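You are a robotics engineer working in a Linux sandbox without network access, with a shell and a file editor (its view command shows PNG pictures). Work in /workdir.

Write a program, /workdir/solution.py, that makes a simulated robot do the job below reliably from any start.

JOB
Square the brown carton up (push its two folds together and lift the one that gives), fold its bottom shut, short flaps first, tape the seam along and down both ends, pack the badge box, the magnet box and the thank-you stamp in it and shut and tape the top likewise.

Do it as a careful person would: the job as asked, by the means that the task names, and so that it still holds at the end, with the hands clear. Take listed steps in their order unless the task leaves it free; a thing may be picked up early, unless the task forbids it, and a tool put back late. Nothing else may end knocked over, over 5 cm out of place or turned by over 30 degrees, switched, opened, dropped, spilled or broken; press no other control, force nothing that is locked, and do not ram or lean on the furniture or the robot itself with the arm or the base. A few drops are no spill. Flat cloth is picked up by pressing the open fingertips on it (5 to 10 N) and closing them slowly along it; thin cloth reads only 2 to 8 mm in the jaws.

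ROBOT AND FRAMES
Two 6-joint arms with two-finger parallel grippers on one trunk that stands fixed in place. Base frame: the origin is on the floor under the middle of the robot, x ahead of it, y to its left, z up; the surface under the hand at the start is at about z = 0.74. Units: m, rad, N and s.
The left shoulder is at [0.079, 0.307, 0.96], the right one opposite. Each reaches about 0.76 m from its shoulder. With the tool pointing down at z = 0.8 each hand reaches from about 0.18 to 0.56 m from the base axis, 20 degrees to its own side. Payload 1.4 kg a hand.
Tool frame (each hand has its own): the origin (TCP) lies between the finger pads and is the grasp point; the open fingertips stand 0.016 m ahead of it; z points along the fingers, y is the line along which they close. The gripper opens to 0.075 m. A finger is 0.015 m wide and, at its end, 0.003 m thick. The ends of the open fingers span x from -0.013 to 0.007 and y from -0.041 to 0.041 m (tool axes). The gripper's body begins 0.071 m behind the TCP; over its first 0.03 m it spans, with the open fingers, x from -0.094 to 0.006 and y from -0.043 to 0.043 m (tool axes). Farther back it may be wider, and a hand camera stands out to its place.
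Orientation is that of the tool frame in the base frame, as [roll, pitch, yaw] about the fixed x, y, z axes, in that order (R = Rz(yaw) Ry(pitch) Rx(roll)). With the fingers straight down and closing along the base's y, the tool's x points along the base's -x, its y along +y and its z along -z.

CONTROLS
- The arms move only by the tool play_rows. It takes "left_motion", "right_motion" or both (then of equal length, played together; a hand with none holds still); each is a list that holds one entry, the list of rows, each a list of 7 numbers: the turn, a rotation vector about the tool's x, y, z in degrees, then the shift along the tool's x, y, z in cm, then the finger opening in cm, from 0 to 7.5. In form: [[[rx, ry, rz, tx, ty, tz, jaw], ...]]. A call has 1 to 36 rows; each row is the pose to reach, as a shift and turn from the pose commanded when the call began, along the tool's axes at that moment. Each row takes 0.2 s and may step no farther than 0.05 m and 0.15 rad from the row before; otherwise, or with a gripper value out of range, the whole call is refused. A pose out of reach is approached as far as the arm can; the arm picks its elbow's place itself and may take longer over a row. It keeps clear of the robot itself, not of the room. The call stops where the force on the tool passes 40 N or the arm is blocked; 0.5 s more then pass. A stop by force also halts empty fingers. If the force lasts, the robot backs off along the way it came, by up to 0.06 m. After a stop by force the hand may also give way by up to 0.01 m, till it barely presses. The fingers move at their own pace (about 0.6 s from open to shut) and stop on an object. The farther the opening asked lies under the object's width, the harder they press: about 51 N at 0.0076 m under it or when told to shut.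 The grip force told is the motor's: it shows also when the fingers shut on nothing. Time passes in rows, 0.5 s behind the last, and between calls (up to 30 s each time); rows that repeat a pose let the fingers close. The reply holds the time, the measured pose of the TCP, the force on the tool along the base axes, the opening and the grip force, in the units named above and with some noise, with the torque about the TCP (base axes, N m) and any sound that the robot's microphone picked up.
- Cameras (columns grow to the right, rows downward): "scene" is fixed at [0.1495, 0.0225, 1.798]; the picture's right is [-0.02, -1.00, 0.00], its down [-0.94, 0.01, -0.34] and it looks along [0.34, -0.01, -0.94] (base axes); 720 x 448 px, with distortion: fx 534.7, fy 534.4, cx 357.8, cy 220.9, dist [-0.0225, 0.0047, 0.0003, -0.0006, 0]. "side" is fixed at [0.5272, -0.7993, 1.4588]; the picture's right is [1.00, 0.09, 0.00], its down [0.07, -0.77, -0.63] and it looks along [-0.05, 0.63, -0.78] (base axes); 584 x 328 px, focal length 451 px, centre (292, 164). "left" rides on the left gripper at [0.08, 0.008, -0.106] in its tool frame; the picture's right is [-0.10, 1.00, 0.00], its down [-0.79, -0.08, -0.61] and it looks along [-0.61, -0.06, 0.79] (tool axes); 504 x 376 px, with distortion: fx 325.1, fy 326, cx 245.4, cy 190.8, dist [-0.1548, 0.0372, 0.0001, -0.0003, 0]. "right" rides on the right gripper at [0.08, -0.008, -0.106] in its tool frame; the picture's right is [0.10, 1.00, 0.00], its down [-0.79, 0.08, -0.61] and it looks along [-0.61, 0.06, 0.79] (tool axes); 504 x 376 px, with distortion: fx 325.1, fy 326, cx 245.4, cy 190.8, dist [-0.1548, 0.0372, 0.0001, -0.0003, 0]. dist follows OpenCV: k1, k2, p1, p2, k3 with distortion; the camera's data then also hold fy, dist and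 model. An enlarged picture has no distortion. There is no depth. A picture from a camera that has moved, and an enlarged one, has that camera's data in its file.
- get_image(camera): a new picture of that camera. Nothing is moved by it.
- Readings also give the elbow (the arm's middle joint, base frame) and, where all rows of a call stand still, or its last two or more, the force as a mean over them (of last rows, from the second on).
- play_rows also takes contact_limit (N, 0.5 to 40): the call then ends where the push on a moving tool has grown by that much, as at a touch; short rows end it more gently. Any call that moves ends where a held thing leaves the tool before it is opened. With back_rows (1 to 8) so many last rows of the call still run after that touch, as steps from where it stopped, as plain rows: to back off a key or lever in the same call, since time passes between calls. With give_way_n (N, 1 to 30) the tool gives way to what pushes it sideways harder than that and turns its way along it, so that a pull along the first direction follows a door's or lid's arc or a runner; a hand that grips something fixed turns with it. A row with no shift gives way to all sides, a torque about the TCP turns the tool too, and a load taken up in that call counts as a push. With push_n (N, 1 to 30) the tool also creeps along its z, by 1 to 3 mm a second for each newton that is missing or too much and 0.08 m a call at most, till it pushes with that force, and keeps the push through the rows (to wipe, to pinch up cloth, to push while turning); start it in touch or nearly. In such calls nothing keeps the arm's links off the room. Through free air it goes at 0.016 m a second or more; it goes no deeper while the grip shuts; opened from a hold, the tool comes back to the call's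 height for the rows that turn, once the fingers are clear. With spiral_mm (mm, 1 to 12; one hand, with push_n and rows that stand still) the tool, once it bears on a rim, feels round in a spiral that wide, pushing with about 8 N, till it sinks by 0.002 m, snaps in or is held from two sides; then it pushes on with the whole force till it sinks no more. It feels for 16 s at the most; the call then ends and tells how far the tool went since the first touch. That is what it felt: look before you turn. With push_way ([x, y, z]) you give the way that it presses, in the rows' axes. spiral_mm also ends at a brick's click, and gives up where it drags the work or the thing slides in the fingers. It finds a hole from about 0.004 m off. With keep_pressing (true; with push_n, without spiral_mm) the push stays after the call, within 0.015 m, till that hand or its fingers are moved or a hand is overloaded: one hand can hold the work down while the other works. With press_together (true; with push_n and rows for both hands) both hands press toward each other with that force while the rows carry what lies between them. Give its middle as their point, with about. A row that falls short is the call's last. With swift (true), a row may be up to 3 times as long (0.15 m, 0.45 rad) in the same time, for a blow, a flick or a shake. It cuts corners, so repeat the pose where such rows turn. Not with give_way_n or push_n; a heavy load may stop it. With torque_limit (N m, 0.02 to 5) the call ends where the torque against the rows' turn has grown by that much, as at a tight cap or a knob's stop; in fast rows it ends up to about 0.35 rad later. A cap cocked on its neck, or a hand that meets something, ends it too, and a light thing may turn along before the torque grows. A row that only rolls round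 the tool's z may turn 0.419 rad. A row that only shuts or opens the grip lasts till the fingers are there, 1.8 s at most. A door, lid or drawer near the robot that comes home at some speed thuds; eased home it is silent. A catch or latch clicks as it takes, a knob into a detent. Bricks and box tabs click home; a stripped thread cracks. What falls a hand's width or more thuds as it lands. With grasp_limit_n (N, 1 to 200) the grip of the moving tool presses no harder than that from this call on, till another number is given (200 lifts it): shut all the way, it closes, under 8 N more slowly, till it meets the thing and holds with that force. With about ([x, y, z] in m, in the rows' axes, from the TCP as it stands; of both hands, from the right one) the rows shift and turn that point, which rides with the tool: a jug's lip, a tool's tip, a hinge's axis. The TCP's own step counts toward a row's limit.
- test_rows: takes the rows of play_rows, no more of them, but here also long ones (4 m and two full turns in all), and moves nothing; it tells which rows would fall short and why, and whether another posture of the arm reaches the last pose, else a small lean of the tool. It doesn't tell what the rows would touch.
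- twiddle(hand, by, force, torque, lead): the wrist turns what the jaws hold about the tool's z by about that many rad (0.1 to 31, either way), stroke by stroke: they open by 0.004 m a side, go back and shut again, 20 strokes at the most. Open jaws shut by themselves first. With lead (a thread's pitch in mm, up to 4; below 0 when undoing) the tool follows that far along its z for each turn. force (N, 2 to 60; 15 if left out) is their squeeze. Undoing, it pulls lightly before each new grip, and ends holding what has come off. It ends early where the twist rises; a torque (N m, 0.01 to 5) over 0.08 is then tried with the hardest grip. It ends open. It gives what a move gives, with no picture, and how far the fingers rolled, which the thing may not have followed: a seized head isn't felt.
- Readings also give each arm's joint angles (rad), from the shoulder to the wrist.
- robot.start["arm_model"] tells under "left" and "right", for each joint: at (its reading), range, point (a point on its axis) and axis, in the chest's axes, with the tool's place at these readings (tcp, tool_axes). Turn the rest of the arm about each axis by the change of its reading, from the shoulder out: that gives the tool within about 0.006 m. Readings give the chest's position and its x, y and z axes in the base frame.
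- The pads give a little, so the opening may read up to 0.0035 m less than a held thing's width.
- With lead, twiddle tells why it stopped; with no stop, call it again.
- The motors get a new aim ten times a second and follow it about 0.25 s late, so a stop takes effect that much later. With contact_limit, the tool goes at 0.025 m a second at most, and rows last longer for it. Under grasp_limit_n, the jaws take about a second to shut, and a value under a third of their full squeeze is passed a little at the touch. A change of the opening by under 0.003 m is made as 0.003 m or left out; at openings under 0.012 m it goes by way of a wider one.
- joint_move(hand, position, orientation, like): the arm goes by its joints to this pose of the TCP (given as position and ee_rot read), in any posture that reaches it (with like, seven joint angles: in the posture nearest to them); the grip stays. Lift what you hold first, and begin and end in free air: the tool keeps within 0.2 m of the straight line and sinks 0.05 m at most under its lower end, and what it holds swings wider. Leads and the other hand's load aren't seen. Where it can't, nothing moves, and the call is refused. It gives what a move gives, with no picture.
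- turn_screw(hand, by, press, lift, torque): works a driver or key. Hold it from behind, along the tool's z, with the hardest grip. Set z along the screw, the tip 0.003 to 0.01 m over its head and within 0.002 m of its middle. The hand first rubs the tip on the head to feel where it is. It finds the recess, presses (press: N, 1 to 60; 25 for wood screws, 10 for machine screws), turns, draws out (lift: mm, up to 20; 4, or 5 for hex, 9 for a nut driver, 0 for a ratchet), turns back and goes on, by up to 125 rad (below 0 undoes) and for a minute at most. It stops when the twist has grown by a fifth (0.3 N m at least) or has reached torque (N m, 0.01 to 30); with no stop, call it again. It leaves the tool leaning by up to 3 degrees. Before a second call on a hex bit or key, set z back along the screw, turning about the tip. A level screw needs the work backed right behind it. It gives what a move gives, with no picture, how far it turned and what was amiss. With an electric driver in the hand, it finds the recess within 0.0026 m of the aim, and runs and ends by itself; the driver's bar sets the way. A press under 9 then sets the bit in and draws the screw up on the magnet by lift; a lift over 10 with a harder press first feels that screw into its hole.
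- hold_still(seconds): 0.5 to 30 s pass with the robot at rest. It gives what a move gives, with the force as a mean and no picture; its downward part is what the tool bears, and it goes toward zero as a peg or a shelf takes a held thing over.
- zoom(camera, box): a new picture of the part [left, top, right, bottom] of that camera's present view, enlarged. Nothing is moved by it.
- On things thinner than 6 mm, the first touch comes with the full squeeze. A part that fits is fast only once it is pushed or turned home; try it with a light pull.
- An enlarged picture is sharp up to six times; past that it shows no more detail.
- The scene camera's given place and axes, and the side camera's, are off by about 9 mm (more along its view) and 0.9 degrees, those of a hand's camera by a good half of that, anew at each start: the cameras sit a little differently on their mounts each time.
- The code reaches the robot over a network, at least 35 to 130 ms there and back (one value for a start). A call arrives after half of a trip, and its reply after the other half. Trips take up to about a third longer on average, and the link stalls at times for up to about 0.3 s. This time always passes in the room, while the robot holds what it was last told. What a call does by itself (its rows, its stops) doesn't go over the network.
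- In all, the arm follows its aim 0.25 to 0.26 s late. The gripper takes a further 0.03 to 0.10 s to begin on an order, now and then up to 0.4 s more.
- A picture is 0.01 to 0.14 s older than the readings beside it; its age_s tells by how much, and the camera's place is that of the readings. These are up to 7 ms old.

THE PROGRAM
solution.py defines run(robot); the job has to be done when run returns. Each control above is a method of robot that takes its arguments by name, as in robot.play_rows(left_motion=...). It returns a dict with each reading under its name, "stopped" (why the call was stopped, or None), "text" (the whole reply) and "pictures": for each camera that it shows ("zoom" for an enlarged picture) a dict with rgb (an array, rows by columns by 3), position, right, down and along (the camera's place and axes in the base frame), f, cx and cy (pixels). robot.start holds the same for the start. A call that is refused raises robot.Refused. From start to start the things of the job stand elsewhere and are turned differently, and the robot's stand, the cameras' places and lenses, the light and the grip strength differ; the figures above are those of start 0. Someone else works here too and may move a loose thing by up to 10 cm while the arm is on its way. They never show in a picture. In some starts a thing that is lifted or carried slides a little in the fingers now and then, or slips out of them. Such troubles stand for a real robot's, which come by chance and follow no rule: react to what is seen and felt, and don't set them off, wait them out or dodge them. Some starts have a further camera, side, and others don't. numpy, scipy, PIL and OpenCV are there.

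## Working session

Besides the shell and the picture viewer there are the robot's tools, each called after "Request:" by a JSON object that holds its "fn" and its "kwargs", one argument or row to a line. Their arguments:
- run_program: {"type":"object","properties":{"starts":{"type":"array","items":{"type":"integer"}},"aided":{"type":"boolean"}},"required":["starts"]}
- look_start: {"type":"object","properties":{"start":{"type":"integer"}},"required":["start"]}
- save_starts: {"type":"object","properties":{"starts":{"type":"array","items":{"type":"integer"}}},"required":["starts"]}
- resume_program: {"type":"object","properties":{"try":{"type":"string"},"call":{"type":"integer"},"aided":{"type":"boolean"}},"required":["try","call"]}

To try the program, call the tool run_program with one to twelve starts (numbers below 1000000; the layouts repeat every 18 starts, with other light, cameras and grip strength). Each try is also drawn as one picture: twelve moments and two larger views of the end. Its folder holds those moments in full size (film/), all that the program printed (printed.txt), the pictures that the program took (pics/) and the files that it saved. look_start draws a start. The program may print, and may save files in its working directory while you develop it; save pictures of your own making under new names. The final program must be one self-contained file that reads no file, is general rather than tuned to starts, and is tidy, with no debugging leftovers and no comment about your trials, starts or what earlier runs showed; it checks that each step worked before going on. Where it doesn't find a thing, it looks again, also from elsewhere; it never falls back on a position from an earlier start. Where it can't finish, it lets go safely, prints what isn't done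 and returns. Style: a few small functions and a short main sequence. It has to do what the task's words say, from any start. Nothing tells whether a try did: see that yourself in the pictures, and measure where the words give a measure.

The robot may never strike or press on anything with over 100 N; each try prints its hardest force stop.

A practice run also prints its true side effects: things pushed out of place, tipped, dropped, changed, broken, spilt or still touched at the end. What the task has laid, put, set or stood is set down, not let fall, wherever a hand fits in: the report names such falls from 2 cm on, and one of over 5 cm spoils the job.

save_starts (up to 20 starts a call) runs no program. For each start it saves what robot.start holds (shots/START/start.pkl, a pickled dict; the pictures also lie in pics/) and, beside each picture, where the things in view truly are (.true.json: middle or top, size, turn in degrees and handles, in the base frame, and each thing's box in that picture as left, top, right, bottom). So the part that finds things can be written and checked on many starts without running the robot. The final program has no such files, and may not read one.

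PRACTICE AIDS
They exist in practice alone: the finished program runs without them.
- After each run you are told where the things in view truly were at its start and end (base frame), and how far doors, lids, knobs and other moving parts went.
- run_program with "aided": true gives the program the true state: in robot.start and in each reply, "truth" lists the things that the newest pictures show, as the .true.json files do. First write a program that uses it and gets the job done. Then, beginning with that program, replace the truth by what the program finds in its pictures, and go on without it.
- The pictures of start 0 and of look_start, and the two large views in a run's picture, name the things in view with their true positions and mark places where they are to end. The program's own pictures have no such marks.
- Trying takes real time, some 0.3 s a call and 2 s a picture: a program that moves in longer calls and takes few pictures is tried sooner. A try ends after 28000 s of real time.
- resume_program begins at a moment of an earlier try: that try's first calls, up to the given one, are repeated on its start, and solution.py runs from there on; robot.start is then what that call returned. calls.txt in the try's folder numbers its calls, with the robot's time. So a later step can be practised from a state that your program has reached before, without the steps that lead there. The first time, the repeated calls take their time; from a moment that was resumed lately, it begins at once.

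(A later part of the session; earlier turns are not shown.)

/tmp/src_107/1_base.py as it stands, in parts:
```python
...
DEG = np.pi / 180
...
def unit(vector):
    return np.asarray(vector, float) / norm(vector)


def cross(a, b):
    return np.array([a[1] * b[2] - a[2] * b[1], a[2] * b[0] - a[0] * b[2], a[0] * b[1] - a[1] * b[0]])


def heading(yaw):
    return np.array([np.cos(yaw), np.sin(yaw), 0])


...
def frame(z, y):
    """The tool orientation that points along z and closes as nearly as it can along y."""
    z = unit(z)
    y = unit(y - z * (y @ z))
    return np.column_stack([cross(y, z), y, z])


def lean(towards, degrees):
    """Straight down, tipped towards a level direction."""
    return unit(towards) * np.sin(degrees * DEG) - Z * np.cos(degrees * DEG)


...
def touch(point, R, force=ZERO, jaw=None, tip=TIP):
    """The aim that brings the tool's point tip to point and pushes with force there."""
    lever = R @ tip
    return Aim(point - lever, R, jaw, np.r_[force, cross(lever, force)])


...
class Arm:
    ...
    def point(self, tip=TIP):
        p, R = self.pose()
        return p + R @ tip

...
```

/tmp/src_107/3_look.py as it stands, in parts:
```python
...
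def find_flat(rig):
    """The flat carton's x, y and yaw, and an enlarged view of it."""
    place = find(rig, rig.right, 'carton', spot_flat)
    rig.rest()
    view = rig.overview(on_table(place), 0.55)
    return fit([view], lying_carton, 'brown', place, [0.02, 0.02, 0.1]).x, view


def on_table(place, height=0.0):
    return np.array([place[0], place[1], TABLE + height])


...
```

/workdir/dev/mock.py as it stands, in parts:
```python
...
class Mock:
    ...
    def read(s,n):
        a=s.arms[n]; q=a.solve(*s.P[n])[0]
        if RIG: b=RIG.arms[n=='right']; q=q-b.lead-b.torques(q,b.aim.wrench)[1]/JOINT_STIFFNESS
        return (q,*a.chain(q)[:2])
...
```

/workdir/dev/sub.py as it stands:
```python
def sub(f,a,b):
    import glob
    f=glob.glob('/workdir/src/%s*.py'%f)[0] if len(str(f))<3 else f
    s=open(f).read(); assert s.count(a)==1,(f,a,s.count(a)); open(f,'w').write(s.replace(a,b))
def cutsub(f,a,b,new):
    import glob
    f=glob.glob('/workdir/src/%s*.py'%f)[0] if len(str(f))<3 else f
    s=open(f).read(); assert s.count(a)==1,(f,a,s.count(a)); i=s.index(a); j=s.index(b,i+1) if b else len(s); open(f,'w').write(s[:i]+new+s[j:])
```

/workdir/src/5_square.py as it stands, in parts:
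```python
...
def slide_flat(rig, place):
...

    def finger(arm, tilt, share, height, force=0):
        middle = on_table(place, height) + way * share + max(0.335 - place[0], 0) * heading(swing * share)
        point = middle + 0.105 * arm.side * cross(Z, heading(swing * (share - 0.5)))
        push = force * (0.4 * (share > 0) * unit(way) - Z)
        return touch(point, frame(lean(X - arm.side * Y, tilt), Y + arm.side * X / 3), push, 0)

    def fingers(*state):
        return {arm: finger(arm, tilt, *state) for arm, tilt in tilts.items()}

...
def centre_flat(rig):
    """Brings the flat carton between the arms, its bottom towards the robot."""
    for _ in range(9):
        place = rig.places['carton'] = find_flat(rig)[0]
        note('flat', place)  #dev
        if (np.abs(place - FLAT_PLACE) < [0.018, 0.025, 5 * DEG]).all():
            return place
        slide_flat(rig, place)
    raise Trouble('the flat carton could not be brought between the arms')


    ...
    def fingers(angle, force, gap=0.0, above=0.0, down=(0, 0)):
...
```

```bash
cd /workdir && grep -n "flat \|TROUBLE" runs/107_start30/log.txt | head -30 | cut -c1-200; for s in 24 33; do grep -n -B8 -A3 "TROUBLE" runs/107_start$s/log.txt | cut -c1-200 | head -70; done
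```

```text
107:  flat [ 449.3 -219.1   14.4] err [0 0] -0.1
108:#98 112s slide_flat |l[432 -115 829] e[-4 0 -1]1d F[-4 3 0] g0 |r[461 -324 829] e[-2 -1 -1]0d F[-4 1 1] g0 C[449 -219 746] el0 az-76 W2 B0/0/0/0 T0/0/0/0
109:#99 114s slide_flat |l[430 -113 750] e[-6 2 -1]1d F[0 1 5] g0 |r[456 -324 751] e[-7 0 0]1d F[-1 0 8] g0 C[450 -219 746] el0 az-76 W2 B0/0/0/0 T0/0/0/0
110:#100 117s slide_flat |l[393 33 751] e[-5 -1 0]1d F[2 -3 3] g0 |r[380 -173 754] e[7 1 3]2d F[3 -1 5] g0 C[399 -80 746] el0 az-82 W2 B0/0/0/0 T0/0/0/0
111:#101 118s slide_flat |l[401 29 823] e[3 -4 3]1d F[0 -1 -1] g0 |r[378 -172 822] e[6 2 1]1d F[0 0 -2] g0 C[399 -80 746] el0 az-82 W2 B0/0/0/0 T0/0/0/0
115:  flat [398.4 -80.5   7.7] err [0 -1] -0.1
116:#105 126s slide_flat |l[387 26 827] e[-4 2 -3]1d F[-1 2 0] g0 |r[402 -185 828] e[-3 0 -2]1d F[1 0 1] g0 C[399 -80 746] el0 az-82 W2 B0/0/0/0 T0/0/0/0
117:#106 128s slide_flat |l[386 28 751] e[-6 3 0]1d F[0 0 8] g0 |r[397 -187 752] e[-8 -2 2]2d F[-2 -1 14] g0 C[399 -80 746] el0 az-82 W2 B0/0/0/0 T0/0/0/0
118:#107 130s slide_flat |l[387 34 751] e[-4 -1 0]1d F[1 -2 5] g0 |r[389 -180 755] e[10 -5 4]2d F[3 -2 4] g0 C[395 -76 746] el0 az-84 W2 B0/0/0/0 T0/0/0/0
119:#108 131s slide_flat |l[392 31 822] e[0 -3 2]1d F[0 0 -1] g0 |r[381 -176 821] e[3 -1 1]1d F[1 1 -1] g0 C[394 -75 746] el0 az-84 W2 B0/0/0/0 T0/0/0/0
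123:  flat [394.4 -75.9   5.8] err [0 -1] -0.1
124:#112 138s slide_flat |l[386 31 826] e[-3 1 -4]1d F[-1 2 -1] g0 |r[397 -182 828] e[-3 -1 -2]1d F[0 0 2] g0 C[394 -75 746] el0 az-84 W2 B0/0/0/0 T0/0/0/0
125:#113 140s slide_flat |l[383 32 751] e[-5 3 0]1d F[0 0 7] g0 |r[392 -183 752] e[-7 -3 1]2d F[-1 -1 13] g0 C[394 -75 746] el0 az-84 W2 B0/0/0/0 T0/0/0/0
126:#114 142s slide_flat |l[385 34 751] e[-5 -1 0]1d F[2 -2 6] g0 |r[391 -181 755] e[11 -6 4]3d F[5 -2 5] g0 C[394 -75 746] el0 az-84 W2 B0/0/0/0 T0/0/0/0
127:#115 143s slide_flat |l[394 31 823] e[3 -4 3]2d F[0 1 -1] g0 |r[386 -177 821] e[6 -2 1]2d F[0 0 -2] g0 C[394 -74 746] el0 az-84 W2 B0/0/0/0 T0/0/0/0
131:  flat [393.9 -74.9   5.7] err [0 -1] -0.1
132:#119 150s slide_flat |l[386 30 828] e[-3 0 -2]0d F[-1 3 0] g0 |r[398 -180 828] e[-1 0 -2]0d F[1 0 2] g0 C[394 -74 746] el0 az-84 W2 B0/0/0/0 T0/0/0/0
133:#120 152s slide_flat |l[382 33 751] e[-7 3 0]1d F[0 1 8] g0 |r[391 -182 752] e[-8 -2 1]2d F[0 -2 12] g0 C[394 -74 746] el0 az-84 W2 B0/0/0/0 T0/0/0/0
134:#121 154s slide_flat |l[384 34 751] e[-6 -1 0]1d F[0 -2 6] g0 |r[390 -180 755] e[10 -5 4]2d F[4 -2 6] g0 C[394 -74 746] el0 az-84 W2 B0/0/0/0 T0/0/0/0
135:#122 156s slide_flat |l[390 30 822] e[0 -4 2]1d F[-1 0 -1] g0 |r[383 -177 821] e[3 -2 1]1d F[0 0 -1] g0 C[393 -74 746] el0 az-84 W2 B0/0/0/0 T0/0/0/0
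139:  flat [393.6 -74.2   5.6] err [0 -1] -0.0
140:#126 163s slide_flat |l[386 32 828] e[-3 1 -2]1d F[-2 2 0] g0 |r[395 -179 828] e[-3 0 -2]1d F[1 0 0] g0 C[393 -74 746] el0 az-84 W2 B0/0/0/0 T0/0/0/0
141:#127 165s slide_flat |l[382 34 751] e[-6 3 0]1d F[0 1 7] g0 |r[392 -181 752] e[-7 -2 1]2d F[0 -1 14] g0 C[394 -74 746] el0 az-84 W2 B0/0/0/0 T0/0/0/0
142:#128 167s slide_flat |l[384 35 751] e[-6 0 0]1d F[1 -2 7] g0 |r[391 -179 755] e[11 -4 4]2d F[4 -2 5] g0 C[393 -74 746] el0 az-84 W2 B0/0/0/0 T0/0/0/0
143:#129 168s slide_flat |l[393 29 823] e[3 -5 2]1d F[0 0 -1] g0 |r[386 -177 821] e[6 -2 1]2d F[-1 0 -1] g0 C[392 -72 746] el0 az-84 W2 B0/0/0/0 T0/0/0/0
147:  flat [392.2 -72.8   5.7] err [0 -1] -0.1
148:#133 175s slide_flat |l[384 32 828] e[-3 0 -1]1d F[-2 1 1] g0 |r[394 -179 827] e[-3 -1 -3]1d F[0 -1 1] g0 C[392 -72 746] el0 az-84 W2 B0/0/0/0 T0/0/0/0
149:#134 177s slide_flat |l[380 35 750] e[-6 3 0]1d F[1 2 7] g0 |r[389 -180 753] e[-8 -2 2]2d F[-1 -1 13] g0 C[392 -72 746] el0 az-84 W2 B0/0/0/0 T0/0/0/0
150:#135 179s slide_flat |l[382 36 750] e[-8 1 -1]2d F[-2 1 5] g0 |r[389 -179 755] e[9 -4 4]2d F[4 -1 5] g0 C[392 -72 746] el0 az-84 W2 B0/0/0/0 T0/0/0/0
151:#136 181s slide_flat |l[395 30 823] e[5 -5 3]1d F[0 -1 0] g0 |r[386 -175 822] e[6 0 1]2d F[0 -1 -1] g0 C[391 -71 746] el0 az-84 W2 B0/0/0/0 T0/0/0/0
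123-#111 137s bend_corners |l[371 143 839] e[-10 4 -3]2d F[0 0 1] g0 |r[393 -297 842] e[-6 0 -5]1d F[-2 0 0] g0 
124-#112 139s bend_corners |l[378 126 755] e[-4 3 -1]1d F[0 0 0] g0 |r[396 -283 761] e[-3 -1 -1]0d F[-1 -1 1] g0 
125-#113 140s bend_corners |l[377 125 739] e[-5 4 0]1d F[-1 3 7] g0 |r[396 -280 736] e[-2 -1 -1]0d F[1 -1 7] g0 
126-  level [-0.002 -0.003]
127-#114 142s bend_corners |l[379 121 739] e[-4 11 0]2d F[-1 7 9] g0 |r[392 -265 740] e[-6 4 -3]1d F[3 -2 -2] g0 
128-#115 143s folds_give |l[381 114 741] e[-2 6 2]1d F[0 -1 0] g0 |r[392 -264 740] e[-6 3 -4]1d F[0 0 0] g0  stopped:stopped in row 4 (left hand): the force on the tool passed its limit at 40 N (the r
129-#116 144s folds_give |l[381 113 741] e[0 0 0]0d F[0 0 -1] g0 |r[392 -264 740] e[-6 3 -4]1d F[1 -1 1] g0 
130-#117 145s folds_give |l[381 113 741] e[0 0 0]0d F[0 0 0] g0 |r[392 -263 740] e[0 -1 0]0d F[0 0 0] g0 
131:  TROUBLE square stopped in row 4 (left hand): the force on the tool passed its limit at 40 N (the readings are from after the stop); the commanded pose is now the measured one
132-#118 146s let_go |l[381 111 743] e[0 -1 1]0d F[0 0 1] g10 |r[392 -263 740] e[0 -1 0]0d F[0 0 1] g0 
133-#119 148s let_go |l[381 111 743] e[0 -1 1]0d F[1 0 0] g10 |r[392 -263 740] e[0 -1 0]0d F[0 0 0] g10 
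134-#120 149s withdraw |l[381 110 744] e[0 -1 1]0d F[1 0 0] g10 |r[392 -264 740] e[1 -2 0]0d F[0 0 0] g10 
78-#73 71s let_go |l[276 325 749] e[-4 0 -2]1d F[0 -1 2] g75 
79-#74 72s set_aside |l[285 327 830] e[5 2 -1]1d F[0 0 -2] g75 
80-#75 75s reach_for |l[482 87 849] e[-2 -3 2]1d F[-5 1 0] g75 
81-#76 pic left reach_for
82-  item thank-you stamp [493 107] err [3 -8] 0
83-#77 77s reach_for |l[490 105 782] e[-2 -1 0]1d F[0 0 1] g75 
84-#78 79s reach_for |l[491 105 748] e[-2 -1 1]0d F[0 -1 1] g75 
85-#79 85s take |l[491 106 745] e[-2 -1 -2]0d F[1 -1 1] g0 
86:  TROUBLE clear_table the thank-you stamp is not in the fingers
87-#80 86s let_go |l[491 106 745] e[-2 -1 -2]0d F[0 0 0] g10 
88-#81 87s let_go |l[491 106 745] e[-2 -1 -2]0d F[1 -1 2] g10 
89-#82 88s withdraw |l[488 106 743] e[-3 0 -2]0d F[0 0 1] g10 
--
304-  held [  1.3   2.4 -11.9   0.4   3.7   0. ] 0.63 0.78
305-#244 386s lay_tape |l[313 -45 916] e[-16 4 -5]3d F[-1 -1 18] g75 |r[387 -111 1170] e[-6 0 3]2d F[3 -1 -2] g22 C[356 -26 866] el-90 az17 W87 B98/99/90/91 T0/0/1/0
306-#245 388s far_wall |l[313 -45 916] e[-16 4 -5]3d F[-1 -1 18] g75 |r[382 -11 1140] e[-4 0 6]1d F[0 0 -2] g22 C[356 -26 866] el-90 az17 W87 B98/99/90/91 T0/0/1/0
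307-#246 390s roll |l[314 -45 916] e[-15 4 -5]3d F[0 0 18] g75 |r[387 -13 1112] e[1 0 5]1d F[1 0 -2] g22 C[356 -26 866] el-90 az17 W87 B98/99/90/91 T0/0/1/0 heard:rip
308-  gun 90 13 2 [0. 0. 0.] in hand [4 -4 -2] [ 0.  -1.5  0.7] roller true [92 -9 14] read [93 -2 19] al 60
309-#247 393s far_wall |l[321 -50 928] e[-8 0 7]2d F[0 -1 3] g75 |r[491 12 1019] e[-6 -1 -25]6d F[2 0 -4] g22 C[356 -26 866] el-90 az17 W87 B98/99/89/89 T0/0/1/0 stopped:stopped in row 12 (right hand)
310-#248 394s far_wall |l[321 -49 923] e[3 -4 4]2d F[0 0 2] g75 |r[489 10 1017] e[-8 -2 -27]7d F[2 1 -3] g22 q[17 60 22 93 41 97] dq[0 4 -4 7 2 0] sent[16 55 24 85 35 96] C[356 -26 866] el-90 az17 W87
311-#249 395s far_wall |l[322 -49 924] e[4 -4 5]2d F[0 0 2] g75 |r[492 11 1013] e[3 1 -4]1d F[2 -1 -4] g22 C[356 -26 866] el-90 az17 W87 B98/99/85/85 T0/0/1/0
312:  TROUBLE tape stopped in row 12 (right hand): the arm was blocked; the commanded pose is now the measured one
313-#250 396s let_go |l[322 -49 924] e[4 -4 5]2d F[0 -1 2] g75 |r[502 15 1018] e[12 4 2]5d F[4 1 -3] g22 C[356 -26 866] el-90 az17 W87 B98/99/85/84 T0/0/1/0
314-#251 398s withdraw |l[326 -51 928] e[4 -2 3]1d F[0 0 1] g75 |r[505 18 1008] e[3 3 -10]0d F[-2 0 -5] g22 C[351 -28 866] el-90 az16 W87 B98/99/82/80 T0/0/1/0
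315-#252 399s withdraw |l[315 -39 959] e[3 -1 2]1d F[2 0 -1] g75 |r[512 5 1064] e[7 4 12]11d F[-2 0 -4] g22 q[15 58 18 85 40 94] dq[0 -4 6 -12 -1 0] sent[15 58 17 85 36 93] C[347 -25 866] el-90 az14 W
--
877-#612 977s carry |l[370 38 818] e[2 -4 3]1d F[-4 8 2] g0 |r[410 -112 813] e[-2 0 -2]0d F[5 -6 -2] g0 C[390 -33 792] el90 az16 W87 B95/90/90/90 T93/53/1/0
878-#613 979s carry |l[364 35 819] e[6 -1 4]1d F[1 6 2] g0 |r[410 -114 813] e[-2 2 -2]1d F[-1 -5 -1] g0 C[387 -35 792] el90 az18 W87 B95/90/90/90 T93/53/1/0
879-#614 980s carry |l[357 41 813] e[1 0 -2]0d F[2 -3 -2] g0 |r[412 -121 813] e[-2 0 -2]0d F[-4 0 1] g0 C[387 -35 792] el90 az18 W87 B95/90/90/90 T93/53/1/0
880-#615 981s carry |l[343 99 861] e[8 -2 6]2d F[1 -2 0] g0 |r[439 -181 853] e[4 0 -2]1d F[0 0 -1] g0 C[387 -35 792] el90 az18 W87 B95/90/90/90 T93/53/1/0
881-#616 984s rest C[387 -35 792] el90 az18 W87 B95/90/90/90 T93/53/1/0
882-#617 pic scene find_box
883-  box [386 -36] [17 91 0 95 95 3 -1] 0.9 0.91 true C[387 -35 792] el90 az18 W87 B95/90/90/90 T93/53/1/0
884-  flaps [ 1 -1]
885:  TROUBLE fold_long_flaps a long flap does not stay bent
886-#618 986s let_go C[387 -35 792] el90 az18 W87 B95/90/90/90 T93/53/1/0
887-#619 988s let_go C[387 -35 792] el90 az18 W87 B95/90/90/90 T93/53/1/0
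888-#620 989s back_off C[387 -35 792] el90 az18 W87 B95/90/90/90 T93/53/1/0
--
1119-#755 1194s carry |l[370 40 817] e[0 -3 2]1d F[-3 8 0] g0 |r[411 -110 814] e[-3 1 -1]1d F[4 -6 -1] g0 C[392 -31 792] el90 az15 W87 B95/90/90/90 T93/53/1/0
1120-#756 1196s carry |l[362 34 818] e[4 -1 3]1d F[0 4 0] g0 |r[410 -114 813] e[-2 2 -1]0d F[0 -5 0] g0 C[387 -35 792] el90 az18 W87 B95/90/90/90 T93/53/1/0
1121-#757 1197s carry |l[355 41 812] e[-1 1 -2]0d F[2 -2 -1] g0 |r[411 -119 815] e[-2 2 0]0d F[-3 0 0] g0 C[387 -35 792] el90 az18 W87 B95/90/90/90 T93/53/1/0
1122-#758 1199s carry |l[338 100 858] e[3 -2 3]1d F[1 -2 0] g0 |r[437 -180 853] e[2 2 -2]0d F[0 1 -2] g0 C[387 -35 792] el90 az18 W87 B95/90/90/90 T93/53/1/0
1123-#759 1202s rest C[387 -35 792] el90 az18 W87 B95/90/90/90 T93/53/1/0
1124-#760 pic scene find_box
1125-  box [386 -36] [17 91 0 95 95 4 -2] 0.92 0.94 true C[387 -35 792] el90 az18 W87 B95/90/90/90 T93/53/1/0
1126-  flaps [ 2 -1]
1127:  TROUBLE fold_long_flaps a long flap does not stay bent
1128-#761 1204s let_go C[387 -35 792] el90 az18 W87 B95/90/90/90 T93/53/1/0
1129-#762 1205s let_go C[387 -35 792] el90 az18 W87 B95/90/90/90 T93/53/1/0
1130-#763 1206s back_off C[387 -35 792] el90 az18 W87 B95/90/90/90 T93/53/1/0
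--
1363-#900 1414s carry |l[370 38 816] e[0 -3 2]1d F[-2 7 0] g0 |r[413 -111 816] e[-2 2 1]0d F[4 -6 -1] g0 C[392 -32 793] el89 az16 W87 B95/90/90/90 T93/53/1/0
1364-#901 1416s carry |l[363 36 817] e[5 0 2]1d F[2 4 0] g0 |r[411 -113 816] e[0 3 1]0d F[-1 -5 0] g0 C[388 -34 793] el89 az18 W87 B95/90/90/90 T93/53/1/0
1365-#902 1417s carry |l[357 41 813] e[1 1 -2]0d F[3 -2 -1] g0 |r[410 -117 813] e[-4 3 -1]1d F[-4 0 1] g0 C[388 -34 793] el89 az18 W87 B95/90/90/90 T93/53/1/0
1366-#903 1418s carry |l[343 99 862] e[8 -3 7]2d F[1 -1 0] g0 |r[440 -181 852] e[4 1 -3]1d F[0 0 0] g0 C[388 -34 793] el89 az18 W87 B95/90/90/90 T93/53/1/0
1367-#904 1422s rest C[388 -34 793] el89 az18 W87 B95/90/90/90 T93/53/1/0
1368-#905 pic scene find_box
1369-  box [388 -35] [17 92 0 95 95 4 -2] 0.93 0.96 true C[388 -34 793] el89 az18 W87 B95/90/90/90 T93/53/1/0
1370-  flaps [ 2 -1]
1371:  TROUBLE fold_long_flaps a long flap does not stay bent
1372-#906 1424s let_go C[388 -34 793] el89 az18 W87 B95/90/90/90 T93/53/1/0
1373-#907 1425s let_go C[388 -34 793] el89 az18 W87 B95/90/90/90 T93/53/1/0
1374-#908 1426s back_off C[388 -34 793] el89 az18 W87 B95/90/90/90 T93/53/1/0
--
1607-#1045 1634s carry |l[371 40 817] e[0 -3 3]1d F[-4 7 2] g0 |r[413 -110 814] e[-3 1 0]1d F[5 -7 -2] g0 C[393 -31 793] el89 az16 W87 B95/90/89/89 T93/53/1/0
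1608-#1046 1636s carry |l[363 35 818] e[5 -1 4]1d F[0 4 0] g0 |r[411 -113 814] e[-1 3 -1]1d F[-1 -4 0] g0 C[387 -34 793] el89 az18 W87 B95/90/89/89 T93/53/1/0
1609-#1047 1637s carry |l[358 40 814] e[2 0 0]0d F[2 -2 -1] g0 |r[411 -118 813] e[-2 3 -2]1d F[-4 0 0] g0 C[388 -35 793] el89 az18 W87 B95/90/89/89 T93/53/1/0
1610-#1048 1638s carry |l[342 99 862] e[7 -3 7]2d F[0 -1 0] g0 |r[439 -181 850] e[3 1 -4]1d F[0 0 -1] g0 C[388 -35 793] el89 az18 W87 B95/90/89/89 T93/53/1/0
1611-#1049 1642s rest C[388 -35 793] el89 az18 W87 B95/90/89/89 T93/53/1/0
```

Request:
{"fn": "resume_program", "kwargs": {
  "try": "107_start34",
  "call": 381,
  "aided": true
}}

```text
start 34: the program ran to its end; ended at 874 s after 156 calls; force stops 0; side effects: none; picture: runs/108_start34/film.png
truly, at the start (base frame, m): brown carton middle [0.371, -0.257, 0.742], turned -92.0 degrees; badge box middle [0.366, -0.077, 0.755], turned -15.0 degrees; brown carton inside top [0.326, -0.256, 0.818], turned -92.0 degrees; magnet box middle [0.292, 0.034, 0.757], turned 5.0 degrees; thank-you stamp middle [0.272, -0.065, 0.752], turned -148.0 degrees; brown carton front bottom flap middle [0.282, -0.254, 0.742], turned to 0.0 degrees (shut 90.0, open 0.0); brown carton back bottom flap middle [0.276, -0.404, 0.751], turned to 0.0 degrees (shut 90.0, open 0.0); brown carton left bottom flap middle [0.287, -0.219, 0.748], turned to 0.0 degrees (shut 90.0, open 0.0); brown carton right bottom flap middle [0.279, -0.439, 0.744], turned to -0.0 degrees (shut 90.0, open 0.0); brown carton back wall middle [0.365, -0.407, 0.751], turned to 178.0 degrees (shut 90.0, open 0.0); brown carton left wall middle [0.372, -0.222, 0.748], turned to 2.0 degrees (shut 90.0, open 0.0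); brown carton right wall middle [0.363, -0.443, 0.744], turned to 2.0 degrees (shut 90.0, open 0.0); brown carton front top flap middle [0.46, -0.261, 0.742], turned to 0.0 degrees (shut 90.0, open 0.0); brown carton left top flap middle [0.457, -0.226, 0.748], turned to 0.0 degrees (shut 90.0, open 0.0); brown carton back top flap middle [0.454, -0.411, 0.751], turned to 0.0 degrees (shut 90.0, open 0.0); teal tape gun middle [0.385, -0.61, 0.769], turned 9.0 degrees
truly, at the end (base frame, m): brown carton middle [0.356, 0.028, 0.792], turned 21.0 degrees; badge box middle [0.379, -0.016, 0.76], turned 24.0 degrees; magnet box middle [0.405, -0.07, 0.763], turned 21.0 degrees; thank-you stamp middle [0.381, -0.015, 0.788], turned -157.0 degrees; brown carton left top flap middle [0.317, -0.068, 0.834], turned to 98.5 degrees (shut 90.0, open 0.0); brown carton back top flap middle [0.403, -0.078, 0.843], turned to 90.4 degrees (shut 90.0, open 0.0); brown carton left wall middle [0.282, -0.083, 0.792], turned to 87.4 degrees (shut 90.0, open 0.0); brown carton back wall middle [0.417, -0.114, 0.792], turned to 92.6 degrees (shut 90.0, open 0.0); teal tape gun middle [0.404, -0.624, 0.769], turned 10.0 degrees; brown carton front top flap middle [0.37, -0.008, 0.843], turned to 90.5 degrees (shut 90.0, open 0.0); brown carton left bottom flap middle [0.317, -0.068, 0.748], turned to 93.9 degrees (shut 90.0, open 0.0)
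truly, parts that move: brown carton front bottom flap turns from 90 (shut) to 0 (open) degrees: 0 at the start, 0 to 90.5 on the way, 90 at the end; brown carton back bottom flap turns from 90 (shut) to 0 (open) degrees: 0 at the start, -20.3 to 90.5 on the way, 90 at the end; brown carton left bottom flap turns from 90 (shut) to 0 (open) degrees: 0 at the start, 0 to 164.5 on the way, 93.9 at the end; brown carton right bottom flap turns from 90 (shut) to 0 (open) degrees: -0 at the start, -0 to 166.7 on the way, 89.7 at the end; brown carton back wall turns from 90 (shut) to 0 (open) degrees: 178 at the start, 45 to 178 on the way, 92.6 at the end; brown carton left wall turns from 90 (shut) to 0 (open) degrees: 2 at the start, 2 to 135 on the way, 87.4 at the end; brown carton right wall turns from 90 (shut) to 0 (open) degrees: 2 at the start, 2 to 135 on the way, 87.4 at the end; brown carton front top flap turns from 90 (shut) to 0 (open) degrees: 0 at the start, -1.4 to 90.5 on the way, 90.5 at the end
```

```bash
cd /workdir && grep -v "^#" runs/108_start34/log.txt | grep -v "^  gun " | cut -c1-160 | head -70; tail -3 runs/108_start34/log.txt | cut -c1-250; cat runs/108_start34/printed.txt | tail -5
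```

```text
== fold_long_flaps2 #381 617s C[381 -48 792] el90 az19 W87 B94/90/90/90 T92/52/-1/0
  box [380 -50] [19 92 0 95 95 1 -1] 0.95 0.97 true C[381 -48 792] el90 az19 W87 B94/90/90/90 T92/52/-1/0
  flaps [53. 95. -3.  0.]
  long 12 0.35 61 19 67
  long 31 0.3 56 20 63
  long 32 0.47 55 20 63
  long 32 0.64 55 20 63
  long 32 0.83 55 19 64
  long 31 0.9 55 19 64
  box [383 -54] [18 92 0 95 95 4 -1] 0.96 0.97 true C[383 -52 792] el90 az18 W87 B94/90/90/90 T92/52/1/0
  flaps [53. 95.  0. -1.]
  box [386 -43] [20 92 0 95 95 3 -1] 0.94 0.96 true C[386 -41 792] el90 az20 W87 B94/90/90/90 T92/52/1/0
  flaps [53. 95.  0.  0.]
  box [382 -47] [19 92 0 95 95 3 -1] 0.93 0.96 true C[382 -46 792] el90 az19 W87 B94/90/90/90 T99/93/1/0
  flaps [95. 95.  0. -1.]
  box [382 -47] [19 92 0 95 95 3 -1] 0.94 0.97 true C[382 -46 792] el90 az19 W87 B94/90/90/90 T99/93/1/0
  flaps [95. 95.  0.  0.]
  long 12 0.35 61 23 68
  long 35 0.3 55 38 55
  long 50 0.3 59 51 58
  long 63 0.3 60 64 61
  long 76 0.3 59 76 63
  long 88 0.3 57 85 64
  long 92 0.34 55 89 62
  box [382 -47] [19 92 0 95 95 42 0] 0.97 0.98 true C[382 -44 792] el90 az19 W87 B94/90/90/90 T98/93/40/0
  flaps [95. 95. 42.  0.]
  long 12 0.35 61 23 65
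  long 35 0.3 57 36 59
  long 48 0.3 58 46 56
  long 58 0.34 61 58 58
  long 70 0.33 62 71 61
  long 83 0.31 62 83 63
  long 92 0.31 59 91 62
  box [385 -48] [20 92 0 95 95 42 42] 0.97 0.97 true C[384 -45 792] el90 az20 W87 B94/90/90/90 T98/93/40/43
  flaps [95. 95. 42. 43.]
== tape2 #438 720s C[384 -45 792] el90 az20 W87 B94/90/90/90 T98/93/40/43
  box [385 -48] [20 92 0 95 95 42 42] 0.97 0.97 true C[384 -45 792] el90 az20 W87 B94/90/90/90 T98/93/40/43
  flaps [95. 95. 41. 43.]
  item tape gun [387 -618] err [4 0] 1
  box [385 -48] [20 92 0 95 95 42 42] 0.97 0.97 true C[384 -45 792] el90 az20 W87 B94/90/90/90 T98/93/40/43
  flaps [95. 95. 41. 43.]
  box [384 -47] [20 91 0 95 95 90 90] 0.72 0.84 true C[384 -45 792] el90 az20 W87 B94/90/90/90 T98/93/90/90
  held [2.1 3.5 2.2 1.3 0.7 0.3] 0.66 0.86
  box [385 -48] [21 92 0 95 95 90 90] 0.54 0.94 true C[384 -45 792] el90 az20 W87 B94/90/90/90 T98/93/90/90
  box [383 -49] [21 92 0 95 95 90 90] 0.6 0.87 true C[384 -45 792] el90 az20 W87 B94/90/90/90 T98/93/90/90
  box [384 -48] [20 91 0 95 95 70 67] 0.92 0.92 true C[384 -45 792] el90 az20 W87 B94/90/90/90 T98/93/90/90
  flaps [95. 95. 70. 67.]
  bare [0.    0.002 0.   ]
== end #537 874s C[384 -45 792] el90 az20 W87 B94/90/90/90 T98/93/90/90
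#537 874s rest C[384 -45 792] el90 az20 W87 B94/90/90/90 T98/93/90/90
  bare [0.    0.002 0.   ]
== end #537 874s C[384 -45 792] el90 az20 W87 B94/90/90/90 T98/93/90/90
```

```bash
cd /workdir && for d in runs/107_* runs/105_*; do echo $d $(grep "^  flat " $d/log.txt | sed 's/err.*//; s/flat//' | tr -s ' '); done | cut -c1-250
```

```text
runs/107_start24 [ 390.8 -281.5 -3.7] [ 392.6 -120.4 0.1] [390.6 -79. 2.4] [391.1 -70.9 2. ]
runs/107_start25 [ 478.9 -160.7 -18.2] [400.3 -72.8 -1.9]
runs/107_start26 [ 410.5 -118.1 15.1] [396.6 -84.1 6.9] [393.1 -77.7 5.2] [392.9 -77.5 5.1] [392.8 -77.1 4.9]
runs/107_start27 [ 312.4 -196.5 9.9] [394.1 -77.5 4.8]
runs/107_start28 [381.7 -18.3 24.6] [395.2 -67.8 2.9]
runs/107_start29 [ 295.6 -196.8 3.3] [384.5 -87.7 2.4]
runs/107_start30 [ 449.3 -219.1 14.4] [398.4 -80.5 7.7] [394.4 -75.9 5.8] [393.9 -74.9 5.7] [393.6 -74.2 5.6] [392.2 -72.8 5.7] [391.2 -71.6 5.9] [390.5 -71. 5.7] [389.2 -70.1 5.4] [389.2 -70. 5.3] [388.9 -69.8 5.1] [388.9 -69.7 5.1] [388.4 -69.6 4.8
runs/107_start31 [ 508.8 -159.6 -4.6] [404.5 -75.5 -0.3] [396.8 -70.9 1.7]
runs/107_start32 [ 421. -276.2 -21.8] [ 398.3 -113.9 -1.6] [391.8 -75.1 1.9]
runs/107_start33 [ 333.4 -123.7 7. ] [387. -75.5 2.9]
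runs/107_start34 [ 361.3 -334.2 -3.1] [ 389.4 -114.8 0.7] [391. -73.1 2. ]
runs/107_start35 [ 341.9 -223.1 78.7] [345.8 -79.6 47.9] [344.4 -71.1 21.6] [391.4 -75. 2.8]
runs/105_start18 [ 456. -280.2 -0.7] [398.9 -94.7 1. ]
runs/105_start19 [ 358.4 -199.3 1. ] [392.6 -72.7 3.4]
runs/105_start20 [ 368.7 -135.4 -2.4] [391.7 -75.5 2.1]
runs/105_start21 [ 398.2 -265.1 3.2] [391.9 -98.3 1. ] [390.9 -71.8 2.6]
runs/105_start22 [ 401.5 -115.6 17.5] [394. -82.9 6.7] [399. -76.4 6.2]
runs/105_start23 [ 385. -300.4 -27.7] [ 402. -121.6 -0.7] [390.2 -71. 1.9]
```

```bash
cd /workdir && python3 - <<'E'
exec(open('dev/sub.py').read())
cutsub(5,"    def finger(arm, tilt, share, height, force=0):","    def fingers(*state):",'''    def point(arm, share):
        middle = on_table(place) + way * share + max(0.335 - place[0], 0) * heading(swing * share)
        return middle + 0.105 * arm.side * cross(Z, heading(swing * (share - 0.5)))

    def finger(arm, tilt, share, height, force=0):
        push = force * (0.4 * (share > 0) * unit(point(arm, 1) - point(arm, 0)) - Z)
        return touch(point(arm, share) + height * Z, frame(lean(X - arm.side * Y, tilt), Y + arm.side * X / 3), push, 0)

''')
sub(5,'''    for _ in range(9):
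        place = rig.places['carton'] = find_flat(rig)[0]''','''    for slides in range(9):
        place = rig.places['carton'] = find_flat(rig)[0]''')
sub(5,"< [0.018, 0.025, 5 * DEG]).all():","< [0.018, 0.025, (5 if slides < 5 else 8) * DEG]).all():")
E
sed -n 1,42p src/5_square.py; ./mk.py; cat dev/wrap.py | head -120
```

```text
# ---- squaring the carton up

FLAT_PLACE = np.array([0.385, -0.07, 0.0])


def slide_flat(rig, place):
    """Slides the flat carton towards its place with a fingertip of each hand."""
    swing = np.clip(-place[2], -40 * DEG, 40 * DEG)
    way = on_table(FLAT_PLACE) - 0.045 * X * (abs(place[2]) > 35 * DEG) - on_table(place)

    def point(arm, share):
        middle = on_table(place) + way * share + max(0.335 - place[0], 0) * heading(swing * share)
        return middle + 0.105 * arm.side * cross(Z, heading(swing * (share - 0.5)))

    def finger(arm, tilt, share, height, force=0):
        push = force * (0.4 * (share > 0) * unit(point(arm, 1) - point(arm, 0)) - Z)
        return touch(point(arm, share) + height * Z, frame(lean(X - arm.side * Y, tilt), Y + arm.side * X / 3), push, 0)

    def fingers(*state):
        return {arm: finger(arm, tilt, *state) for arm, tilt in tilts.items()}

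    tilts = {arm: max((20, 28, 36, 44), key=lambda tilt: min(0.1, arm.ease([finger(arm, tilt, 0, 0.011, 3.5)])))
             for arm in rig.arms}
    rig.travel(fingers(0, 0.09))
    rig.move([fingers(0, 0.016), fingers(0, 0.011, 3.5)], step=0.02, rows=2)
    rig.move([fingers(share, 0.011, 3.5) for share in (0.25, 0.5, 0.75, 1)], step=0.015, hold=2)
    rig.move([fingers(1, 0.08)], hold=0)


def centre_flat(rig):
    """Brings the flat carton between the arms, its bottom towards the robot."""
    for slides in range(9):
        place = rig.places['carton'] = find_flat(rig)[0]
        note('flat', place)  #dev
        if (np.abs(place - FLAT_PLACE) < [0.018, 0.025, (5 if slides < 5 else 8) * DEG]).all():
            return place
        slide_flat(rig, place)
    raise Trouble('the flat carton could not be brought between the arms')


def find_lying(rig, corner):

import pickle,inspect,traceback,sys
np.set_printoptions(precision=3,suppress=True,linewidth=220)
_LOG=open('log.txt','w'); D=dict(n=0,T={},gauge=np.zeros(3),gp=np.zeros(3),pics=[],notes=[],t=0); RIG=None
def log(*a): print(*a,file=_LOG,flush=True)
def mm(v): return '['+' '.join(str(int(round(1000*x))) for x in v)+']'
def ii(v): return '['+' '.join(str(int(round(x))) for x in v)+']'
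def mine(p): return D['gp']+[*D['gauge'][:2],0]+turn(D['gauge'][2]*Z)@(np.array(p)-D['gp'])
def true_flat(T):
    P=[];Q=[]
    for k,q in(('c',(-0.075,0)),('c back wall',(0.075,0)),('c back top flap',(0.075,0.0888)),('c back bottom flap',(0.075,-0.0888)),('c front top flap',(-0.075,0.0888)),('c front bottom flap',(-0.075,-0.0888))):
        if k in T: P.append(T[k]['centre'][:2]); Q.append((q[1],-q[0]))
    P=np.array(P);Q=np.array(Q); zp=(P-P.mean(0))@[1,1j]; zq=(Q-Q.mean(0))@[1,1j]; yaw=np.angle((zp*zq.conj()).sum())
    return np.array((*(P.mean(0)-turn(yaw*Z)[:2,:2]@Q.mean(0)),yaw))
def true_box(T=None):
    T=T or D['T']; H2=np.array(T['c right wall']['pivot']); H4=np.array(T['c left wall']['pivot']); a=-unit(T['c left wall']['axis']); u=unit(next(T[k]['axis'] for k in('c front top flap','c back top flap','c front bottom flap','c back bottom flap','zz') if k in T or k=='zz')); G=turn(D['gauge'][2]*Z)
    return mine((H2+H4)/2),G@a,G@u
def box_line():
    T=D['T']
    try:
        C,a,u=true_box(); f=lambda e:'/'.join(str(int(round(T[f'c {w} {e} flap']['now']))) if f'c {w} {e} flap' in T else '?' for w in('left','right','front','back'))
        return f"C{mm(C)} el{np.degrees(np.arcsin(a[2])):.0f} az{wrap(np.arctan2(u[1],u[0]),np.pi)/DEG:.0f} W{T['c left wall']['now']:.0f} B{f('bottom')} T{f('top')}"
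    except KeyError: return ''
class Proxy:
    def __init__(s,robot): s.r=robot; s.Refused=robot.Refused; s.start=robot.start; s.see(robot.start)
    def see(s,r):
        D['fresh']={t['name'].replace('brown carton','c').strip():t for t in r.get('truth',[])}; D['T'].update(D['fresh']); D['t']=r.get('time',D['t'])
    def __getattr__(s,name):
        def call(**k):
            r=getattr(s.r,name)(**k); D['n']+=1; s.see(r); D['r']=r
            who=[f.function for f in inspect.stack(0)[1:9] if f.function not in('send','move','go','travel','grip','shift','swing','settle','look','overview','attempt','f','run','<lambda>','<module>')]; D['who']=who[0] if who else ''
            if name in('get_image','zoom'): log(f"#{D['n']} pic {k['camera']} {D['who']}")
            else: D['pending']=name
            return r
        return call
_take=Rig.take_in
def take_in(s,r):
    _take(s,r)
    if D.pop('pending',None) and s.left.aim:
        t=f"#{D['n']} {D['t']:.0f}s {D['who']}"
        for a in s.arms:
            if norm(a.aim.p-a.home.p)>0.01:
                p,R=a.pose(); t+=f" |{a.name[0]}{mm(a.point())} e{mm(p-a.aim.p)}{norm(turn_of(R.T@a.aim.R))/DEG:.0f}d F{ii(r[a.name+'_ft_force'])} g{a.gap*1000:.0f}"
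                dq=a.read-a.motors(a.aim)[0]
                if np.abs(dq).max()>0.12 and not a.aim.wrench.any() or globals().get('QQ'): t+=f" q{ii(a.read/DEG)} dq{ii(dq/DEG)} sent{ii(a.solve(*a.sent)[0]/DEG)}"
        log(t,box_line(),*[f'{k}:{v}' for k,v in r.items() if k=='heard' or k=='stopped' and v or 'reach' in k or 'leant' in k])
Rig.take_in=take_in
def _wrap_view(fn):
    def f(s,*a,**k):
        v=fn(s,*a,**k); D['pics'].append(dict(n=D['n'],p=v.p,R=v.R,table=v.table,T=dict(D['T']),fresh=list(D['fresh']),who=D['who'],arms=[x.pose() for x in s.arms],gauge=(D['gauge'],D['gp']))); return v
    return f
Rig.look=_wrap_view(Rig.look); Rig.overview=_wrap_view(Rig.overview)
def gun_true(gun):
    from scipy.optimize import least_squares
    G=D['T']['teal tape gun']; c=np.array(G['centre']); Gz=turn(D['gauge'][2]*Z); R0=Gz.T@gun.arm.pose()[1]@gun.R
    def res(w):
        R=turn(w)@R0; return np.r_[(R@[-0.0935,-0.017,0]-np.array(G['handles'][0])+c)/0.0005,wrap(np.arctan2(R[1,0],R[0,0])/DEG-G['yaw'],180)/0.3,(np.arccos(R[2,2])/DEG-G['tilt'])/0.3,w/0.3]
    return mine(c),Gz@turn(least_squares(res,np.zeros(3)).x)@R0
def true_rim():
    C,a,u=true_box(); u=unit(u*[1,1,0]); u=u*np.sign(u[0]); return C+a*np.sign(a[2])*LONG_WALL/2,np.array([u,cross(Z,u),Z])
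def note(kind,*a,**k):
    T=D['T']
    try:
        if not T: log('  '+kind,*[x for x in a if not isinstance(x,Fit)])
        elif kind=='cal':
            F=a[0]; log('  cal seen %.2f matched %.2f'%(F.seen,F.matched),'z',np.round(F.x[9:]/np.r_[ARM_DOUBT,ARM_DOUBT],1).tolist().__repr__().replace(', ',' '))
            tf=true_flat(T); D['gauge']=F.x[:3]-tf; D['gp']=np.r_[tf[:2],0]; log('  gauge',np.round(D['gauge']*[1000,1000,1/DEG],1))
        elif kind=='item' and a[1] is not None: t=T[a[0].replace('tape','teal tape')]; log('  item',a[0],mm(a[1][:2]),'err',mm(a[1][:2]-mine(t['centre'])[:2]),round(wrap((a[1][2]-D['gauge'][2])/DEG-t['yaw'],180)))
        elif kind=='flat': tf=true_flat(T); log('  flat',np.round(a[0]*[1000,1000,1/DEG],1),'err',mm(a[0][:2]-mine([*tf[:2],0])[:2]),round(wrap(a[0][2]-D['gauge'][2]-tf[2])/DEG,1))
        elif kind=='lying': log('  lying',np.round(a[0]*[1000,1000,1/DEG,1/DEG],1),round(a[1],2),a[2],'true',box_line())
        elif kind=='gun':
            gun,box=a[:2]; c,R=gun_true(gun); p,Rt=gun.arm.pose(); Rg=Rt@gun.R; C,A=true_rim(); P=c+R@ROLLER
            log('  gun',*a[2:],'in hand',mm(Rg.T@(c+R@GUN_GRIP[0]-p-Rt@gun.p-Rg@GUN_GRIP[0])),np.round(turn_of(Rg.T@R)/DEG,1),'roller true',mm(A@(P-C)),'read',mm(np.array([box.u,box.v,Z])@(gun.roller()-box.c)),'al',round(np.arcsin(-R[2,0])/DEG),*(['dq',np.round((gun.arm.read-gun.arm.motors(gun.arm.aim)[0])/DEG,1),'q',ii(gun.arm.read/DEG),'F',ii(D['r']['right_ft_force'])] if globals().get('DQ') else []))
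        elif kind=='box': log('  box',mm(a[0][:2]),ii(a[0][2:]/DEG),round(a[1],2),round(a[2],2),'true',box_line())
        else: log('  '+kind,*a)
    except KeyError: log('  '+kind,*a)
def run(robot):
    global RIG
    P=Proxy(robot); first=0
    if 'RESUME' in globals():
        d,state,name=pickle.loads(RESUME); D.update(d); D['pics']=[]; rig=Rig.__new__(Rig); rig.robot=P; rig.left,rig.right=rig.arms=Arm('left',1),Arm('right',-1)
        for a,st in zip(rig.arms,state.pop('arms')): a.__dict__.update(st); a.aim=Aim(*a.aim)
        v=View.__new__(View); v.__dict__.update(state.pop('scene')); v.warm=np.zeros(v.warm); rig.scene=v; rig.upright=False; rig.packed=[]; rig.short_flaps=95 if name.startswith(('fold_long_flaps','tape')) else 0; rig.__dict__.update(state); first=STEPS.index(name) if name in STEPS else 0
    else: rig=Rig(P)
    RIG=rig; snaps={}
    def snap(name):
        st={k:v for k,v in rig.__dict__.items() if k not in('robot','left','right','arms','scene','heard')}; st['heard']=[]
        st['arms']=[{**{k:v for k,v in a.__dict__.items() if k!='home'},'aim':tuple(a.aim)} for a in rig.arms]
        st['scene']={**{k:getattr(rig.scene,k) for k in('K','p','R','given','table','arm')},'warm':rig.scene.warm.shape}
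        snaps[name]=(D['n'],pickle.dumps(({k:D[k] for k in('n','T','gauge','gp','t')},st,name))); pickle.dump(snaps,open('snaps.pkl','wb')); pickle.dump(D['pics'],open('pics.pkl','wb'))
    try:
        for name in STEPS[first:]:
            snap(name); log(f"== {name} #{D['n']} {D['t']:.0f}s",box_line())
            if not attempt(rig,globals()[name.rstrip('0123456789')],globals().get('TRIES',4)): log('== FAILED',name); break
        else: snap('end'); log(f"== end #{D['n']} {D['t']:.0f}s",box_line())
    except Exception: log('== CRASH',traceback.format_exc())
    pickle.dump(D['pics'],open('pics.pkl','wb'))
```

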